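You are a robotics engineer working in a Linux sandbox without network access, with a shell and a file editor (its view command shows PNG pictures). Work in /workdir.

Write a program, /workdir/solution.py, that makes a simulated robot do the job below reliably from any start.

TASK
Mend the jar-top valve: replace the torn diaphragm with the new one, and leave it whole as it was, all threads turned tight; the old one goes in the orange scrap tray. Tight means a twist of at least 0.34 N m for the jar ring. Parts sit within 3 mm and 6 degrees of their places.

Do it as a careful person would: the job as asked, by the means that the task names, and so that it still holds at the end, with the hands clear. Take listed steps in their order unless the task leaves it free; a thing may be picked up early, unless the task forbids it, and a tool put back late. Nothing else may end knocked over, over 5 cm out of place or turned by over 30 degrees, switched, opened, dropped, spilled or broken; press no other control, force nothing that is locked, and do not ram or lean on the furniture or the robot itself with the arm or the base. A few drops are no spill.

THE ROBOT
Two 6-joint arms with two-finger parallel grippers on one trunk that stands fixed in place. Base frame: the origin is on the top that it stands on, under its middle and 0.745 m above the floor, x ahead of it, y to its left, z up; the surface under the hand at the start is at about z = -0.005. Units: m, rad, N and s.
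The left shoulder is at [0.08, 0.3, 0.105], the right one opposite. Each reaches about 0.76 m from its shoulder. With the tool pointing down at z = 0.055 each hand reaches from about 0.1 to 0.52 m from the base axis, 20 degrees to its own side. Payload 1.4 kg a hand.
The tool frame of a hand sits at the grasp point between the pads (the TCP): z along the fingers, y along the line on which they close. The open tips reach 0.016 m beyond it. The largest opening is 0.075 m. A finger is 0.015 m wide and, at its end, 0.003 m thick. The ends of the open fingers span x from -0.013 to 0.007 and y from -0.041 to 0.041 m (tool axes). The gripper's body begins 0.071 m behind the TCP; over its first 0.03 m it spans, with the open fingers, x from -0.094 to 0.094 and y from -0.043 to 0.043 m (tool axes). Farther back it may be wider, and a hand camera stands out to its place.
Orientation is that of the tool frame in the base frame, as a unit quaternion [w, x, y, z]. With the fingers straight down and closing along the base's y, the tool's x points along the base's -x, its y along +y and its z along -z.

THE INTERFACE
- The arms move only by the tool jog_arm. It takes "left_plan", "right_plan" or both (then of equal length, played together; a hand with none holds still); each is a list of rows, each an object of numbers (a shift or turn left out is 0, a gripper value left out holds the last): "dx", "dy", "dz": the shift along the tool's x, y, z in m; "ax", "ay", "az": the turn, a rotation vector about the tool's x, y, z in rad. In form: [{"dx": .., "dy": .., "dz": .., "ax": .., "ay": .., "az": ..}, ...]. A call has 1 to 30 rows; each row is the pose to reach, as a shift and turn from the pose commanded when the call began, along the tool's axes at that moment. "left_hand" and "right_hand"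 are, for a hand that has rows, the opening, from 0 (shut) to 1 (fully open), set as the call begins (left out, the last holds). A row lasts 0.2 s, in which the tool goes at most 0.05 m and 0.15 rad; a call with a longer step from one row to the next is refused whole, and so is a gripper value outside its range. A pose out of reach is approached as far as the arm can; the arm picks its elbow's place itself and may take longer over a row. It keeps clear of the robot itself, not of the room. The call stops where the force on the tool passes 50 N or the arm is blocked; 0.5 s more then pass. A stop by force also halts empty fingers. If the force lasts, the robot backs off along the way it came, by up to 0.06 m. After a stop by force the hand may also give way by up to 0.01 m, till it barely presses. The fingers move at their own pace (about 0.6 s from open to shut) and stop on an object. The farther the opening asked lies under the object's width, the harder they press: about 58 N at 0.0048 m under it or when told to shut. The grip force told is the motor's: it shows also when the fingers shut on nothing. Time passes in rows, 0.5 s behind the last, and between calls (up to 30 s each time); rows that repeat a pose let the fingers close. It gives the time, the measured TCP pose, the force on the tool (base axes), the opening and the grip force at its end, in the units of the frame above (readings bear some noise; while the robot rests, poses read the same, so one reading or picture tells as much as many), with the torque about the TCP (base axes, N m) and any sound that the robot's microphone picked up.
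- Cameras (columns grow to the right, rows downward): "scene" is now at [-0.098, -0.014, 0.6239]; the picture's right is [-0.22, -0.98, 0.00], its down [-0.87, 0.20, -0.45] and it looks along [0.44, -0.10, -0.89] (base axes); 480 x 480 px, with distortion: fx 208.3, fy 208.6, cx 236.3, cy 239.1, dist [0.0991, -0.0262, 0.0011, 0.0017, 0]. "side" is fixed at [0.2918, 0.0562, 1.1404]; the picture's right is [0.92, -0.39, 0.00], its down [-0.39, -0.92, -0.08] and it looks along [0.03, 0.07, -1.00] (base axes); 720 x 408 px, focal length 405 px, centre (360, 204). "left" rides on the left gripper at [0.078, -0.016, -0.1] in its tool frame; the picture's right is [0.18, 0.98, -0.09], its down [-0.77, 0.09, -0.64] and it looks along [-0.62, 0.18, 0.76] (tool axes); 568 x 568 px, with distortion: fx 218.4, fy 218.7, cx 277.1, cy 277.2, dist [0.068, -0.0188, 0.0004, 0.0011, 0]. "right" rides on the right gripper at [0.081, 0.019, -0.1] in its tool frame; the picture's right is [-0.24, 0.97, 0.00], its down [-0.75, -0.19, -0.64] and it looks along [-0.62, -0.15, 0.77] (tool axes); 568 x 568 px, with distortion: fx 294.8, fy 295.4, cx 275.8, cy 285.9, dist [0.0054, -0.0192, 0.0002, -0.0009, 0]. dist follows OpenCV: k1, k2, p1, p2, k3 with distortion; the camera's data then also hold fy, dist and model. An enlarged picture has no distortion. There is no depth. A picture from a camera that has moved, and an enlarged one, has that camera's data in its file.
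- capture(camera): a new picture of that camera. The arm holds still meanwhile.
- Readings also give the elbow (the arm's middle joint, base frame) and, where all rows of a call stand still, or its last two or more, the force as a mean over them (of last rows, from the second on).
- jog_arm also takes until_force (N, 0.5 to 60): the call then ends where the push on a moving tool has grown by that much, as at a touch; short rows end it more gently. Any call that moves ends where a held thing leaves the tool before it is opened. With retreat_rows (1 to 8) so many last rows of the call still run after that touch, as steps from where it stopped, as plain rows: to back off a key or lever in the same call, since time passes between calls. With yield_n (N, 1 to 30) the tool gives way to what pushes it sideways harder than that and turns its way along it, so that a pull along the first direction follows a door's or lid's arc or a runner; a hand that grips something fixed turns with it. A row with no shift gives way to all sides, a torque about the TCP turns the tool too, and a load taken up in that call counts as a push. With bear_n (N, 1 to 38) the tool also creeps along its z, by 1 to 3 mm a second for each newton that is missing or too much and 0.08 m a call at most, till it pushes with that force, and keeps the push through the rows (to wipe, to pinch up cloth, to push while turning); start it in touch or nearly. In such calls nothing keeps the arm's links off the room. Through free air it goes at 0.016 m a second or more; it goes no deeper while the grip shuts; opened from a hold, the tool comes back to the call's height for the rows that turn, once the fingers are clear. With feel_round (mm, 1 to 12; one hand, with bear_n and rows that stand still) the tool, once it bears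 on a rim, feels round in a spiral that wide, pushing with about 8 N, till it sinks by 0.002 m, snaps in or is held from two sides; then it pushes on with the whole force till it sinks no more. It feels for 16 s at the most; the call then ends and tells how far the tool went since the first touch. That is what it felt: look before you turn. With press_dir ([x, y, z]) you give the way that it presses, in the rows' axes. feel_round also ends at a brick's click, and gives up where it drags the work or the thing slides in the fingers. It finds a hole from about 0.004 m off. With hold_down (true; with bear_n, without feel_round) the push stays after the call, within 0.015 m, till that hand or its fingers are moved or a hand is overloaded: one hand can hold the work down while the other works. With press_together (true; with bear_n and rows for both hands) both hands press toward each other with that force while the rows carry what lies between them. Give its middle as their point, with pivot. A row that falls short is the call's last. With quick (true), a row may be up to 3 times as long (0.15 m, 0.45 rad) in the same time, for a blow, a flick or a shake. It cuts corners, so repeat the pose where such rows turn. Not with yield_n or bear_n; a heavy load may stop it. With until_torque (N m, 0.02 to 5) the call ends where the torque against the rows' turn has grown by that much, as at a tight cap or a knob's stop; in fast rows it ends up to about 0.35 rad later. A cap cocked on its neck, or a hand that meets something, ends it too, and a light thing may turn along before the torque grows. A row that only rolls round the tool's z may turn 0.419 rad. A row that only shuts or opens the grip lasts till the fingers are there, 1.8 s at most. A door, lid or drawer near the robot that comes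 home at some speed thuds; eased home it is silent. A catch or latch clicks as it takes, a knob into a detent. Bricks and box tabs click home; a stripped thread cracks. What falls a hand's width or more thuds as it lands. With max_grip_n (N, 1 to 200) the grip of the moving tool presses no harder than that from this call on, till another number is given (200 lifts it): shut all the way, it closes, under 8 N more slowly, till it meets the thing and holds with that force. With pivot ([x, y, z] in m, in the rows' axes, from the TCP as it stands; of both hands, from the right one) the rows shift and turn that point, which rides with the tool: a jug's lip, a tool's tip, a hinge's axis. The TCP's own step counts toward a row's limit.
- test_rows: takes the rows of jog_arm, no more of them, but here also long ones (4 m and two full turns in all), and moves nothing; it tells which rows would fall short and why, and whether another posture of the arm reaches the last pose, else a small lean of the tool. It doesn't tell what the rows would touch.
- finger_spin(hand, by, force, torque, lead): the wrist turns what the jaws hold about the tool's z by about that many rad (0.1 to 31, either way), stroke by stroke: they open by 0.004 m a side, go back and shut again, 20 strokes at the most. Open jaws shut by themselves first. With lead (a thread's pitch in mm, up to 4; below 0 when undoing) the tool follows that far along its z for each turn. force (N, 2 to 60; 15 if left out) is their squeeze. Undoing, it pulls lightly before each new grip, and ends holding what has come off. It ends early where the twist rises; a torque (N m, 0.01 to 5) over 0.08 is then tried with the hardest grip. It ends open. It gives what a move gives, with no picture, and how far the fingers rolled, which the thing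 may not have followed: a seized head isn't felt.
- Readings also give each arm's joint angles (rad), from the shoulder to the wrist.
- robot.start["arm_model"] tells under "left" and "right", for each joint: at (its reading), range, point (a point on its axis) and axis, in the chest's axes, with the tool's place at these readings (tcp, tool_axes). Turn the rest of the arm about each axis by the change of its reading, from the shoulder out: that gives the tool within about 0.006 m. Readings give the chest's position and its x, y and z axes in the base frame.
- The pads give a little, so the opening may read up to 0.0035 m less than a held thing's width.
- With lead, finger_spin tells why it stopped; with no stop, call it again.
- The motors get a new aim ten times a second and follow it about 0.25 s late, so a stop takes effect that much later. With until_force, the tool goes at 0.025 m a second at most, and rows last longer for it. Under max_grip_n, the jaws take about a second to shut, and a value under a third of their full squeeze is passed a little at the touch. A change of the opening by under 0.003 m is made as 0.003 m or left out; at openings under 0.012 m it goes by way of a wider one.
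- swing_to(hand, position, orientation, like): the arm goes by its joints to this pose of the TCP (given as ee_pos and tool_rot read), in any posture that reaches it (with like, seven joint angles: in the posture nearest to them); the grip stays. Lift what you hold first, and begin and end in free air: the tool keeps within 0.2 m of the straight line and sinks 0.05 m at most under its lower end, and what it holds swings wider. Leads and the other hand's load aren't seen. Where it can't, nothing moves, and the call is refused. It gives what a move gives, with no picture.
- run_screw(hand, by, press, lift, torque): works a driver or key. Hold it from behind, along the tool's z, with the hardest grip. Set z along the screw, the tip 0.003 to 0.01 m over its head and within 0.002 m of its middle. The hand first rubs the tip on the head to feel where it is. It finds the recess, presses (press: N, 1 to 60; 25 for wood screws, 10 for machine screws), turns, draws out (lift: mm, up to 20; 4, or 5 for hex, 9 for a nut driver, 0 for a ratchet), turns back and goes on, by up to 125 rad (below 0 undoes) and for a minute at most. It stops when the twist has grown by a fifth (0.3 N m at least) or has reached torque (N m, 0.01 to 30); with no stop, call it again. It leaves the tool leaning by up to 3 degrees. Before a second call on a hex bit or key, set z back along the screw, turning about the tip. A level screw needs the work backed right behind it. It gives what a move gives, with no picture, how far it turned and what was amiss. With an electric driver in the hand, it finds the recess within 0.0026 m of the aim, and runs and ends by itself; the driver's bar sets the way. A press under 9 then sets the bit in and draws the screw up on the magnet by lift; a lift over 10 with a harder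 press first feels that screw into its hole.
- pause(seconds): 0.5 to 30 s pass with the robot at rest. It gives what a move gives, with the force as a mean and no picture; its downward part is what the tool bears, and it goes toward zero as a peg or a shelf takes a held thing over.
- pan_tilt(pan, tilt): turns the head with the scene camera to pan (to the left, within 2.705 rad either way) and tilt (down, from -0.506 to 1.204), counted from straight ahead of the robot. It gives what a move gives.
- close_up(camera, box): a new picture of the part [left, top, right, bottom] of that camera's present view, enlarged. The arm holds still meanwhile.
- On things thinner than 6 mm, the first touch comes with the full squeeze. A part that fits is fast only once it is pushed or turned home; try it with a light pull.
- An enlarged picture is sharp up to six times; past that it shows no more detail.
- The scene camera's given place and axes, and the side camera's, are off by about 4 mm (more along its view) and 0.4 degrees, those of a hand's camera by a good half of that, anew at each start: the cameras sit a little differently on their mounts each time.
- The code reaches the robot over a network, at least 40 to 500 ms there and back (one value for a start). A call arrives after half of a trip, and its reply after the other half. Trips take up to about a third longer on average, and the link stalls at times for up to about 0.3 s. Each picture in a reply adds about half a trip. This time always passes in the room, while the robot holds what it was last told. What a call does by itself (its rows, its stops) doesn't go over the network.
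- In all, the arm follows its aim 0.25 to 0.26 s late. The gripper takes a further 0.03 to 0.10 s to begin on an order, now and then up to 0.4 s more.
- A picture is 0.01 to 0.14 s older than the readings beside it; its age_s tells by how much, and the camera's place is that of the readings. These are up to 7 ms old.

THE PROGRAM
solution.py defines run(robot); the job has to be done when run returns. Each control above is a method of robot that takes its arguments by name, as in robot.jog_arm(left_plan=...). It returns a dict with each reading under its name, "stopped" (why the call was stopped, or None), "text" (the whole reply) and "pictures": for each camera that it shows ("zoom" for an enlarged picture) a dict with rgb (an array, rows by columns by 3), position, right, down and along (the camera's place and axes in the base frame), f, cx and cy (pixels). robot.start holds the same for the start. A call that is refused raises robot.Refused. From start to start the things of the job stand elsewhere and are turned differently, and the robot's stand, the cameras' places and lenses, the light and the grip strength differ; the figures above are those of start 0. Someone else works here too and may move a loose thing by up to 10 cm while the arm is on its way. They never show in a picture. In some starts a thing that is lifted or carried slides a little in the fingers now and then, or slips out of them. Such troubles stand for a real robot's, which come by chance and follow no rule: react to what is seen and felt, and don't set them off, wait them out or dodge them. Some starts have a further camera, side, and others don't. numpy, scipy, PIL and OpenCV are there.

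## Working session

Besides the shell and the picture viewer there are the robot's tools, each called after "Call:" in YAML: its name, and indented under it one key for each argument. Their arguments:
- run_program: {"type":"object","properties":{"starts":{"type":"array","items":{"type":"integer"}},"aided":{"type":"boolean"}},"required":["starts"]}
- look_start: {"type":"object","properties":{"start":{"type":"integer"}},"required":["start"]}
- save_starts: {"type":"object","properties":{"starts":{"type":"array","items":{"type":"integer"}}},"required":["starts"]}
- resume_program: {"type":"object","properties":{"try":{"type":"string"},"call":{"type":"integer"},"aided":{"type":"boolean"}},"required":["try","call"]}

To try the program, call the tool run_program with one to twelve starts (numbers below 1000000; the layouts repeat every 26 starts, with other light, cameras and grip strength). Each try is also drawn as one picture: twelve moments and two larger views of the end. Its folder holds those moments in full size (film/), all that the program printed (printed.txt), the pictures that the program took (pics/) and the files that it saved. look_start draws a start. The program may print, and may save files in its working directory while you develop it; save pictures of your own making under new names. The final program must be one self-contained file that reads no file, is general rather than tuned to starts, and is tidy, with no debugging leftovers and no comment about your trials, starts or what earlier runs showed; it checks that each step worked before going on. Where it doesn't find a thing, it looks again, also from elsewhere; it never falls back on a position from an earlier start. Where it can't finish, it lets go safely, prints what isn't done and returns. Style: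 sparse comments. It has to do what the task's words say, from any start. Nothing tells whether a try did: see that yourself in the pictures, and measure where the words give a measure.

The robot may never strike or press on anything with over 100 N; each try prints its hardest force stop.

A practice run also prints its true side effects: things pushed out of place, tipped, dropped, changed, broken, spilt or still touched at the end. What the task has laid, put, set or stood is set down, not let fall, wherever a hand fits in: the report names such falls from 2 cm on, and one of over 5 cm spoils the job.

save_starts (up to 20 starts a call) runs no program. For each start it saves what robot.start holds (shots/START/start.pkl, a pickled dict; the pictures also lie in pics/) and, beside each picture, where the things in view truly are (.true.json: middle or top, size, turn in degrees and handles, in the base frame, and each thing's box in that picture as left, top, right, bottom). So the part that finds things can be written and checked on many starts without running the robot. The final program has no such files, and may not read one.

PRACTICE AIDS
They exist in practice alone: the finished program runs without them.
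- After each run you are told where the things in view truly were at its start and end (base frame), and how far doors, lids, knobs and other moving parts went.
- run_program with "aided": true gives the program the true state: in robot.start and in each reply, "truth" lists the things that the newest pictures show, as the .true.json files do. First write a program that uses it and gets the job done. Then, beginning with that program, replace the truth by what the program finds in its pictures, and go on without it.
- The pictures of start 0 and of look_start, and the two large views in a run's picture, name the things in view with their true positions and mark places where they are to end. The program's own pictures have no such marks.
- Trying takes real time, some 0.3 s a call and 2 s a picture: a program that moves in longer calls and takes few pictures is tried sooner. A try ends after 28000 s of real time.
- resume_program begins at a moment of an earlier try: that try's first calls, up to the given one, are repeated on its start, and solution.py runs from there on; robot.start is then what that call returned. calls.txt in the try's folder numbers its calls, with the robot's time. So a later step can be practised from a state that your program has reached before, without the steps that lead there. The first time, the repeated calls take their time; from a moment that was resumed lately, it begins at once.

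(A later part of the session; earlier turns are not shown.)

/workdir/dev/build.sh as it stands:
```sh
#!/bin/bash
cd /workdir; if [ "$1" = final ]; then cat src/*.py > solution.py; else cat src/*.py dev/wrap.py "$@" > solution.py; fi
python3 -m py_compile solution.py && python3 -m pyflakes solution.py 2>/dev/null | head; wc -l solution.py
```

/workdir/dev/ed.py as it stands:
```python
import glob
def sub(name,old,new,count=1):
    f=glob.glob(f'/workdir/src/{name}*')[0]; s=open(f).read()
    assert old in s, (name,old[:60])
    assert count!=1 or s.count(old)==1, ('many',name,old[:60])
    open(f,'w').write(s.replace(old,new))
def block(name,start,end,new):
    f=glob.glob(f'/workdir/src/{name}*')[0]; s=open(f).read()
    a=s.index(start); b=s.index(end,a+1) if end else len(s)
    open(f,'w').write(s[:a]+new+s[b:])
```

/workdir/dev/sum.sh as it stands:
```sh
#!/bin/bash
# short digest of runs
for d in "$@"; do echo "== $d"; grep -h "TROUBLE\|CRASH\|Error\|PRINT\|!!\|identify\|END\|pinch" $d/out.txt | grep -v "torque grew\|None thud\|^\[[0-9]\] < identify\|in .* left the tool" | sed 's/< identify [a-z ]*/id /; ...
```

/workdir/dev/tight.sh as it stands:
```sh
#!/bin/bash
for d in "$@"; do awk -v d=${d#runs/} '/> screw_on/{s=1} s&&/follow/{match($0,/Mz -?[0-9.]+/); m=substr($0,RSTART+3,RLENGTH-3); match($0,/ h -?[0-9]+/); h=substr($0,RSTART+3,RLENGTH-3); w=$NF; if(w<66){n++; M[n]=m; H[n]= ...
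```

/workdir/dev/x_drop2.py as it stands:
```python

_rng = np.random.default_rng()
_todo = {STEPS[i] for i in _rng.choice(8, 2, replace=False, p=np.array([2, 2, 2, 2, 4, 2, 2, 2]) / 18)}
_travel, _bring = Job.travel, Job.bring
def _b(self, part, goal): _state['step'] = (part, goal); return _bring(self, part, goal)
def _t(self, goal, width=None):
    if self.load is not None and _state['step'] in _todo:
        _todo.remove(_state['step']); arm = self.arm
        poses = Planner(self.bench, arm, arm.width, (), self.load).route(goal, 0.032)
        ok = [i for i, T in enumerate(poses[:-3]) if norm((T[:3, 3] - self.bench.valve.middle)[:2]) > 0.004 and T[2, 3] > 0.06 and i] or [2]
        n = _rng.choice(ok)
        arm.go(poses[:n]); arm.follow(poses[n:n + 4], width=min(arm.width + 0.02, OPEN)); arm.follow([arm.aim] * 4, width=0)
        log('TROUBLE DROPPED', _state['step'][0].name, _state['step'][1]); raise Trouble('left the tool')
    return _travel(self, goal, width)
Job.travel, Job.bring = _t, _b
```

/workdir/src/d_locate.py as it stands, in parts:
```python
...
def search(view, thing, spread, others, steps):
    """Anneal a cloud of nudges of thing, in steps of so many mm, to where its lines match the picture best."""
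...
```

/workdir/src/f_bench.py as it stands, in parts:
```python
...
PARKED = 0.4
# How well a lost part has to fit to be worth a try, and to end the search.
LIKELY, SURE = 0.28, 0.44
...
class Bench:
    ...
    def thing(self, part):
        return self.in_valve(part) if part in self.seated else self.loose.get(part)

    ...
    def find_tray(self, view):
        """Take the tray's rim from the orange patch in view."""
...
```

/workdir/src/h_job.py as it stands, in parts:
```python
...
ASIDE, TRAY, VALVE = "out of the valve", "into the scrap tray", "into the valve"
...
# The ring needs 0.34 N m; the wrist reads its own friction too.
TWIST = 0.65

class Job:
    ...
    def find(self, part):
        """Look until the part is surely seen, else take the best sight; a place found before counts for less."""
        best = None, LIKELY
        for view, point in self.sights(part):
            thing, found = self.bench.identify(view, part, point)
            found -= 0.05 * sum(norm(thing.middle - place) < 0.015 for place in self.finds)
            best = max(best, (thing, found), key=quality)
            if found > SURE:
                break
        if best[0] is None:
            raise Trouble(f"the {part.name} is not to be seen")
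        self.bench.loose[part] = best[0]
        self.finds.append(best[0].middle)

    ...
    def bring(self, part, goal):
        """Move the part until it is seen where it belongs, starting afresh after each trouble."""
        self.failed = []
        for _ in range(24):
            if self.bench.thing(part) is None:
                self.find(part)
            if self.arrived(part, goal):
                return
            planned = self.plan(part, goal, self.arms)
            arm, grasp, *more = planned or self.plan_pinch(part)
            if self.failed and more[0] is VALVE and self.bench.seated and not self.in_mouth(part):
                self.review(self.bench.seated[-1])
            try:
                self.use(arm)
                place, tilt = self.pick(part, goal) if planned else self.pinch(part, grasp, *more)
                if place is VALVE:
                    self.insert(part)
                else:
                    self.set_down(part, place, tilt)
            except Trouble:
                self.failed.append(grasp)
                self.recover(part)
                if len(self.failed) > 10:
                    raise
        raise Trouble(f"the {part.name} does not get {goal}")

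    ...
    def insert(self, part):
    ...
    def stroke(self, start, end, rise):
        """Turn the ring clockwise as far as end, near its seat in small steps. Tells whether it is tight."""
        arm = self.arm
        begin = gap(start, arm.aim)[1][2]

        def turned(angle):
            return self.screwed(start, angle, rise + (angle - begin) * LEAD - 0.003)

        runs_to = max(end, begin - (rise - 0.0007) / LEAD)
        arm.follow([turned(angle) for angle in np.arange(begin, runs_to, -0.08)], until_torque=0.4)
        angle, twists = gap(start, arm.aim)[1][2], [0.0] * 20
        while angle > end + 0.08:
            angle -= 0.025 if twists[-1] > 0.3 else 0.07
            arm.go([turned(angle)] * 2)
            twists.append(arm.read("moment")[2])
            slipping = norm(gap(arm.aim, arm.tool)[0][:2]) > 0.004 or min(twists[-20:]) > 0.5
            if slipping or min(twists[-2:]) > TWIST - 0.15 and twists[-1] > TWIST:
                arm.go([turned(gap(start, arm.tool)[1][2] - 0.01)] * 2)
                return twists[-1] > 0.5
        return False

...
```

Call:
run_program:
  starts: [98,54,57,58,59,60,64,65,67,68,69,71]

```text
start 98: the program ran to its end; ended at 560 s after 409 calls; force stops 0; side effects: none; picture: runs/026_start98/film.png
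truly, at the start (base frame, m): new diaphragm middle [0.192, -0.139, 0.003], turned 70.0 degrees; valve bonnet middle [0.299, 0.295, 0.07], turned -89.0 degrees; jar ring middle [0.299, 0.295, 0.049], turned -24.0 degrees; orange scrap tray top [0.36, 0.089, -0.005], turned -88.0 degrees; scrap tray middle [0.36, 0.089, 0.005], turned -88.0 degrees; leaflet middle [0.635, 0.373, 0.123], turned -81.0 degrees
truly, at the end (base frame, m): new diaphragm middle [0.299, 0.294, 0.048], turned 56.0 degrees; valve bonnet middle [0.298, 0.295, 0.07], turned -89.0 degrees; jar ring middle [0.299, 0.295, 0.049], turned -67.0 degrees; torn diaphragm middle [0.36, 0.088, 0.006], turned -119.0 degrees; orange scrap tray top [0.36, 0.089, -0.005], turned -88.0 degrees; scrap tray middle [0.36, 0.089, 0.005], turned -88.0 degrees; leaflet middle [0.635, 0.373, 0.123], turned -81.0 degrees

start 54: the program ran to its end; ended at 737 s after 495 calls; force stops 0; side effects: none; picture: runs/026_start54/film.png
truly, at the start (base frame, m): new diaphragm middle [0.593, -0.22, 0.006], turned 0.0 degrees; valve bonnet middle [0.294, 0.145, 0.073], turned -86.0 degrees; jar ring middle [0.294, 0.145, 0.052], turned -86.0 degrees; orange scrap tray top [0.306, -0.111, -0.002], turned -2.0 degrees; scrap tray middle [0.306, -0.111, 0.009], turned -2.0 degrees; leaflet middle [0.609, 0.126, 0.125], turned -89.0 degrees
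truly, at the end (base frame, m): new diaphragm middle [0.293, 0.145, 0.051], turned 105.0 degrees; valve bonnet middle [0.294, 0.145, 0.073], turned -85.0 degrees; jar ring middle [0.294, 0.145, 0.052], turned -109.0 degrees; torn diaphragm middle [0.305, -0.112, 0.01], turned -47.0 degrees; orange scrap tray top [0.306, -0.111, -0.002], turned -2.0 degrees; scrap tray middle [0.306, -0.111, 0.009], turned -2.0 degrees

start 57: the program ran to its end; ended at 631 s after 472 calls; force stops 0; side effects: none; picture: runs/026_start57/film.png
truly, at the start (base frame, m): new diaphragm middle [0.021, -0.113, 0.004], turned -123.0 degrees; valve bonnet middle [0.318, 0.089, 0.077], turned -123.0 degrees; jar ring middle [0.318, 0.089, 0.054], turned -123.0 degrees; orange scrap tray top [0.162, -0.192, -0.004], turned -134.0 degrees; scrap tray middle [0.162, -0.192, 0.006], turned -134.0 degrees; leaflet middle [0.541, 0.036, 0.132], turned -123.0 degrees
truly, at the end (base frame, m): new diaphragm middle [0.317, 0.089, 0.053], turned -137.0 degrees; valve bonnet middle [0.318, 0.09, 0.077], turned -122.0 degrees; jar ring middle [0.318, 0.089, 0.054], turned -168.0 degrees; torn diaphragm middle [0.163, -0.193, 0.008], turned 165.0 degrees; orange scrap tray top [0.162, -0.192, -0.004], turned -134.0 degrees; scrap tray middle [0.162, -0.192, 0.006], turned -134.0 degrees

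start 58: the program ran to its end; ended at 587 s after 410 calls; force stops 0; side effects: none; picture: runs/026_start58/film.png
truly, at the start (base frame, m): new diaphragm middle [0.179, 0.189, 0.012], turned -99.0 degrees; valve bonnet middle [0.293, 0.078, 0.087], turned -79.0 degrees; jar ring middle [0.293, 0.078, 0.065], turned 96.0 degrees; orange scrap tray top [0.366, -0.232, 0.003], turned -82.0 degrees; scrap tray middle [0.366, -0.232, 0.014], turned -82.0 degrees; leaflet middle [0.596, 0.242, 0.143], turned -80.0 degrees
truly, at the end (base frame, m): new diaphragm middle [0.292, 0.078, 0.062], turned -129.0 degrees; valve bonnet middle [0.292, 0.078, 0.087], turned -78.0 degrees; jar ring middle [0.293, 0.078, 0.063], turned -53.0 degrees; torn diaphragm middle [0.363, -0.233, 0.016], turned -123.0 degrees; orange scrap tray top [0.366, -0.232, 0.003], turned -82.0 degrees; scrap tray middle [0.366, -0.232, 0.014], turned -82.0 degrees; leaflet middle [0.596, 0.242, 0.143], turned -80.0 degrees

start 59: the program ran to its end; ended at 683 s after 434 calls; force stops 0; side effects: none; picture: runs/026_start59/film.png
truly, at the start (base frame, m): new diaphragm middle [0.274, 0.126, 0.008], turned 90.0 degrees; valve bonnet middle [0.302, 0.064, 0.075], turned -120.0 degrees; jar ring middle [0.302, 0.064, 0.054], turned -120.0 degrees; orange scrap tray top [0.225, -0.176, 0.0], turned 156.0 degrees; scrap tray middle [0.225, -0.176, 0.011], turned 156.0 degrees; leaflet middle [0.53, 0.003, 0.137], turned -123.0 degrees
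truly, at the end (base frame, m): new diaphragm middle [0.301, 0.064, 0.052], turned 90.0 degrees; valve bonnet middle [0.301, 0.064, 0.075], turned -120.0 degrees; jar ring middle [0.302, 0.064, 0.054], turned -136.0 degrees; torn diaphragm middle [0.225, -0.176, 0.012], turned -106.0 degrees; orange scrap tray top [0.225, -0.176, 0.0], turned 156.0 degrees; scrap tray middle [0.225, -0.176, 0.011], turned 156.0 degrees

start 60: the program ran to its end; ended at 636 s after 470 calls; force stops 0; side effects: none; picture: runs/026_start60/film.png
truly, at the start (base frame, m): new diaphragm middle [0.443, 0.168, 0.006], turned 92.0 degrees; valve bonnet middle [0.352, 0.21, 0.075], turned -96.0 degrees; jar ring middle [0.352, 0.21, 0.054], turned 74.0 degrees; orange scrap tray top [0.326, -0.121, -0.001], turned -98.0 degrees; scrap tray middle [0.326, -0.121, 0.009], turned -98.0 degrees; leaflet middle [0.708, 0.203, 0.133], turned -94.0 degrees
truly, at the end (base frame, m): new diaphragm middle [0.352, 0.21, 0.052], turned 91.0 degrees; valve bonnet middle [0.352, 0.21, 0.075], turned -97.0 degrees; jar ring middle [0.352, 0.21, 0.053], turned -127.0 degrees; torn diaphragm middle [0.326, -0.122, 0.01], turned -127.0 degrees; orange scrap tray top [0.326, -0.121, -0.001], turned -98.0 degrees; scrap tray middle [0.326, -0.121, 0.009], turned -98.0 degrees

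start 64: the program ran to its end; ended at 562 s after 422 calls; force stops 0; side effects: none; picture: runs/026_start64/film.png
truly, at the start (base frame, m): new diaphragm middle [0.331, -0.036, 0.011], turned 74.0 degrees; valve bonnet middle [0.338, 0.191, 0.078], turned -103.0 degrees; jar ring middle [0.338, 0.191, 0.057], turned -103.0 degrees; orange scrap tray top [0.208, 0.106, 0.003], turned -158.0 degrees; scrap tray middle [0.208, 0.106, 0.014], turned -158.0 degrees; leaflet middle [0.624, 0.056, 0.139], turned -95.0 degrees
truly, at the end (base frame, m): new diaphragm middle [0.337, 0.191, 0.055], turned 89.0 degrees; valve bonnet middle [0.337, 0.191, 0.078], turned -103.0 degrees; jar ring middle [0.338, 0.191, 0.057], turned -161.0 degrees; torn diaphragm middle [0.209, 0.105, 0.015], turned -133.0 degrees; orange scrap tray top [0.208, 0.106, 0.003], turned -158.0 degrees; scrap tray middle [0.208, 0.106, 0.014], turned -158.0 degrees

start 65: the program ran to its end; ended at 760 s after 469 calls; force stops 0; side effects: none; picture: runs/026_start65/film.png
truly, at the start (base frame, m): new diaphragm middle [0.243, -0.093, 0.003], turned 30.0 degrees; valve bonnet middle [0.256, 0.09, 0.075], turned -105.0 degrees; jar ring middle [0.256, 0.09, 0.053], turned -64.0 degrees; orange scrap tray top [0.194, -0.218, -0.005], turned -100.0 degrees; scrap tray middle [0.194, -0.218, 0.005], turned -100.0 degrees; leaflet middle [0.56, 0.053, 0.123], turned -114.0 degrees
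truly, at the end (base frame, m): new diaphragm middle [0.256, 0.09, 0.051], turned 121.0 degrees; valve bonnet middle [0.256, 0.091, 0.075], turned -106.0 degrees; jar ring middle [0.256, 0.09, 0.052], turned -116.0 degrees; torn diaphragm middle [0.193, -0.221, 0.007], turned -179.0 degrees; orange scrap tray top [0.194, -0.218, -0.005], turned -100.0 degrees; scrap tray middle [0.194, -0.218, 0.005], turned -100.0 degrees

start 67: the program ran to its end; ended at 1237 s after 495 calls; force stops 0; side effects: none; picture: runs/026_start67/film.png
truly, at the start (base frame, m): new diaphragm middle [0.122, 0.024, 0.003], turned -70.0 degrees; valve bonnet middle [0.225, 0.186, 0.073], turned -80.0 degrees; jar ring middle [0.225, 0.186, 0.053], turned 150.0 degrees; orange scrap tray top [0.294, -0.131, -0.004], turned -85.0 degrees; leaflet middle [0.499, 0.285, 0.135], turned -68.0 degrees; scrap tray middle [0.294, -0.131, 0.007], turned -85.0 degrees
truly, at the end (base frame, m): new diaphragm middle [0.225, 0.186, 0.05], turned -55.0 degrees; valve bonnet middle [0.226, 0.186, 0.073], turned -80.0 degrees; jar ring middle [0.225, 0.186, 0.051], turned -94.0 degrees; torn diaphragm middle [0.293, -0.133, 0.007], turned -140.0 degrees; orange scrap tray top [0.294, -0.132, -0.004], turned -85.0 degrees; leaflet middle [0.499, 0.285, 0.135], turned -68.0 degrees; scrap tray middle [0.294, -0.132, 0.007], turned -85.0 degrees

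start 68: the program ran to its end; ended at 648 s after 404 calls; force stops 0; side effects: none; picture: runs/026_start68/film.png
truly, at the start (base frame, m): new diaphragm middle [0.152, 0.178, 0.006], turned 0.0 degrees; valve bonnet middle [0.287, 0.086, 0.077], turned -89.0 degrees; jar ring middle [0.287, 0.086, 0.054], turned -89.0 degrees; orange scrap tray top [0.314, -0.205, -0.002], turned -93.0 degrees; leaflet middle [0.509, 0.182, 0.124], turned -92.0 degrees; scrap tray middle [0.314, -0.205, 0.009], turned -93.0 degrees
truly, at the end (base frame, m): new diaphragm middle [0.286, 0.086, 0.053], turned -30.0 degrees; valve bonnet middle [0.287, 0.086, 0.077], turned -89.0 degrees; jar ring middle [0.287, 0.086, 0.054], turned -105.0 degrees; torn diaphragm middle [0.312, -0.208, 0.01], turned -149.0 degrees; orange scrap tray top [0.314, -0.205, -0.002], turned -93.0 degrees; scrap tray middle [0.314, -0.205, 0.009], turned -93.0 degrees; leaflet middle [0.509, 0.182, 0.124], turned -92.0 degrees

start 69: the program ran to its end; ended at 629 s after 426 calls; force stops 0; side effects: none; picture: runs/026_start69/film.png
truly, at the start (base frame, m): new diaphragm middle [0.383, 0.154, 0.001], turned 101.0 degrees; valve bonnet middle [0.272, 0.117, 0.068], turned -95.0 degrees; jar ring middle [0.272, 0.117, 0.048], turned 26.0 degrees; orange scrap tray top [0.264, -0.177, -0.006], turned -92.0 degrees; scrap tray middle [0.264, -0.177, 0.005], turned -92.0 degrees; leaflet middle [0.559, 0.102, 0.132], turned -97.0 degrees
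truly, at the end (base frame, m): new diaphragm middle [0.273, 0.116, 0.046], turned 131.0 degrees; valve bonnet middle [0.273, 0.117, 0.068], turned -96.0 degrees; jar ring middle [0.272, 0.117, 0.047], turned -74.0 degrees; torn diaphragm middle [0.266, -0.178, 0.005], turned -157.0 degrees; orange scrap tray top [0.264, -0.177, -0.006], turned -92.0 degrees; scrap tray middle [0.264, -0.177, 0.005], turned -92.0 degrees; leaflet middle [0.559, 0.102, 0.132], turned -97.0 degrees

start 71: the program ran to its end; ended at 633 s after 446 calls; force stops 0; side effects: none; picture: runs/026_start71/film.png
truly, at the start (base frame, m): new diaphragm middle [0.234, -0.043, 0.006], turned 108.0 degrees; valve bonnet middle [0.279, 0.183, 0.081], turned -79.0 degrees; jar ring middle [0.279, 0.183, 0.057], turned -79.0 degrees; orange scrap tray top [0.353, -0.144, -0.003], turned -92.0 degrees; scrap tray middle [0.353, -0.144, 0.008], turned -92.0 degrees; leaflet middle [0.587, 0.176, 0.121], turned -59.0 degrees
truly, at the end (base frame, m): new diaphragm middle [0.279, 0.183, 0.056], turned 122.0 degrees; valve bonnet middle [0.279, 0.182, 0.081], turned -79.0 degrees; jar ring middle [0.279, 0.183, 0.057], turned -89.0 degrees; torn diaphragm middle [0.356, -0.146, 0.01], turned -94.0 degrees; orange scrap tray top [0.354, -0.147, -0.003], turned -92.0 degrees; scrap tray middle [0.354, -0.147, 0.008], turned -92.0 degrees; leaflet middle [0.587, 0.176, 0.121], turned -59.0 degrees
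```

```bash
cd /workdir && cp -r src /workdir/dev/src_good1 && sed -i 's/\^\\\[\[0-9\]\\\] < identify/^\\[1\\?[0-9]\\] < identify.*q=0.[5-9]/' dev/sum.sh && dev/sum.sh runs/026_* | cut -c1-130 | grep -v END; dev/tight.sh runs/026_* | cut -d' ' -f1,6-; cat dev/ins.py | head -30
```

```text
== runs/026_start54
== runs/026_start57
== runs/026_start58
== runs/026_start59
== runs/026_start60
[223] TROUBLE in pick the spring is not where it was
[227] id [391 38 4] lean 3 q=0.59 (3.7s)
== runs/026_start64
== runs/026_start65
== runs/026_start67
[299] TROUBLE in pick the jar ring is not where it was
[303] id [302 -28 4. ] lean 1 q=0.39 (9.7s)
(+1) [309] id [306 -24. 2] lean 1 q=0.42 (8.6s)
(+3) [319] id [305 -24. 4] lean 2 q=0.40 (8.6s)
(+6) [332] id [307 -24. 1] lean 1 q=0.44 (8.3s)
(+5) [342] id [308 -28 5] lean 0 q=0.43 (8.7s)
== runs/026_start68
== runs/026_start69
[237] TROUBLE in pick the spring is not where it was
[241] id [327 22 3] lean 1 q=0.61 (3.8s)
== runs/026_start71
== runs/026_start98
026_start54 0.3@-5 0.53@-9 0.77@-9 0.13@-9 low [ 0.1 0.8 49.3]
026_start57 0.49@-55 0.78@-55 0.85@-56 0.08@-56 low [-0. 0.7 49.4]
026_start58 0.36@-43 0.63@-43 0.78@-43 0.06@-43 low [ 0.2 0.7 49.1]
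026_start59 0.4@-38 0.67@-39 0.8@-39 0.06@-38 low [-0.1 1. 49.2]
026_start60 0.27@16 0.99@15 1.21@15 0.12@16 low [-0.3 0.7 49.2]
026_start64 0.45@-29 0.58@-30 0.9@-30 0.1@-29 low [-0.1 0.8 49. ]
026_start65 0.42@-55 0.55@-56 0.72@-56 -0.16@-56 low [ 0.2 0.8 48.9]
026_start67 0.53@-62 0.56@-63 0.66@-65 0.12@-65 low [ 0.6 0.5 49.5]
026_start68 0.54@-25 0.6@-26 0.77@-27 0.06@-26 low [ 0.2 0.7 49.2]
026_start69 0.49@-15 0.64@-16 0.7@-16 0.03@-16 low [-0.2 0.9 48.6]
026_start71 0.47@11 0.69@11 0.9@11 0.09@11 low [ 0. 0.8 49. ]
026_start98 0.5@-8 0.55@-9 0.71@-9 0.08@-9 low [ 0. 0.9 49.3]
import sys,re
for d in sys.argv[1:]:
    L=open(d+'/out.txt').read().split('\n'); cur=None; out=[]
    for i,l in enumerate(L):
        m=re.search(r'> (\w+) (.*)',l)
        if m: cur=m.group(2)[:6] if m.group(1)=='insert' else None; z0=None
        m=re.search(r'follow . at \[(.*?)\].*err \[(.*?)\].*F \[(.*?)\]',l)
        if cur and m:
            p,e,F=[[float(x) for x in g.split()] for g in m.groups()]
            if z0 and z0[2]-p[2]>4 and 'see_valve' in L[i+1] and e[2]>1.9: out.append(f'{cur} d({p[0]-z0[0]:.1f},{p[1]-z0[1]:.1f},{p[2]-z0[2]:.0f}) e{e[2]:.0f}')
            z0=p
    print(d[-7:],' | '.join(out))
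```

```bash
cd /workdir && grep -h "< identify" runs/02[3-6]_*/out.txt | sed 's/.*identify \([a-z]*\).*q=\([0-9.]*\).*/\1 \2/' | awk '{k=$1; b=int($2*20+1e-6)/20; n[k" "b]++} END{for(x in n) print x, n[x]}' | sort | awk '{if($1!=p) printf "\n%s: ",$1; p=$1; printf "%s:%s ",$2,$3}'; echo; cat > /tmp/e.py <<'E'
import sys; sys.path.insert(0,'/workdir/dev')
from ed import *
sub('h','''            if found > SURE:
                break''','''            if found > part.enough + 0.14:
                break''')
sub('f','# How well a lost part has to fit to be worth a try, and to end the search.','# How well a lost part has to fit to be worth a try, and for its way of lying to be beyond doubt.')
sub('h','TWIST = 0.65','TWIST = 0.63')
sub('h','if slipping or min(twists[-2:]) > TWIST - 0.15 and twists[-1] > TWIST:','if slipping or np.mean(twists[-2:]) > TWIST:')
sub('h','''            if self.bench.thing(part) is None:
                self.find(part)
''','''            if self.failed and goal is TRAY:
                self.find_tray()
            if self.bench.thing(part) is None:
                self.find(part)
''')
E
python3 /tmp/e.py && dev/build.sh dev/x_drop2.py
```

```text
bonnet: 0.05:1 0.1:5 0.15:4 0.2:4 0.35:1 0.45:6 0.5:9 0.55:5 0.6:3 
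jar: 0:2 0.05:2 0.1:5 0.15:10 0.2:17 0.25:5 0.3:3 0.35:1 0.4:9 0.45:3 0.5:4 
new: 0.1:1 0.2:2 0.45:2 0.5:2 0.55:14 0.6:28 0.65:6 0.7:1 
spring: 0.05:1 0.1:1 0.15:9 0.2:28 0.25:38 0.3:39 0.35:33 0.4:18 0.45:9 0.5:3 0.55:8 0.6:1 0.65:4 0.7:2 
torn: 0:2 0.05:2 0.1:6 0.15:13 0.2:12 0.25:18 0.3:10 0.35:9 0.4:17 0.45:2 0.5:2 0.55:3 
1885 solution.py
```

```bash
cd /workdir && ls && ls dev && cat dev/x_drop2.py && wc -l src/*.py solution.py
```

```text
__pycache__
dev
old
pics
runs
shots
solution.py
src
start0
base0.py
build.sh
cam0.py
drops.py
e1.py
e2.py
e3.py
e4.py
e5.py
e6.py
ed.py
ins.py
keep.py
lib.py
mont.py
off.py
pics.py
replay.py
sf.py
shapefit.py
span.sh
src_good1
sum.sh
t.py
t_col.py
t_id.py
t_neg.py
t_neg.sh
t_plan.py
t_wall.py
tight.sh
wrap.py
x_drop.py
x_drop2.py
x_keep.py
x_torque.py

_rng = np.random.default_rng()
_todo = {STEPS[i] for i in _rng.choice(8, 2, replace=False, p=np.array([2, 2, 2, 2, 4, 2, 2, 2]) / 18)}
_travel, _bring = Job.travel, Job.bring
def _b(self, part, goal): _state['step'] = (part, goal); return _bring(self, part, goal)
def _t(self, goal, width=None):
    if self.load is not None and _state['step'] in _todo:
        _todo.remove(_state['step']); arm = self.arm
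        poses = Planner(self.bench, arm, arm.width, (), self.load).route(goal, 0.032)
        ok = [i for i, T in enumerate(poses[:-3]) if norm((T[:3, 3] - self.bench.valve.middle)[:2]) > 0.004 and T[2, 3] > 0.06 and i] or [2]
        n = _rng.choice(ok)
        arm.go(poses[:n]); arm.follow(poses[n:n + 4], width=min(arm.width + 0.02, OPEN)); arm.follow([arm.aim] * 4, width=0)
        log('TROUBLE DROPPED', _state['step'][0].name, _state['step'][1]); raise Trouble('left the tool')
    return _travel(self, goal, width)
Job.travel, Job.bring = _t, _b
   104 src/a_geom.py
   136 src/b_view.py
   202 src/c_shapes.py
   107 src/d_locate.py
   269 src/e_arm.py
   286 src/f_bench.py
    91 src/g_plan.py
   609 src/h_job.py
  1885 solution.py
  3689 total
```

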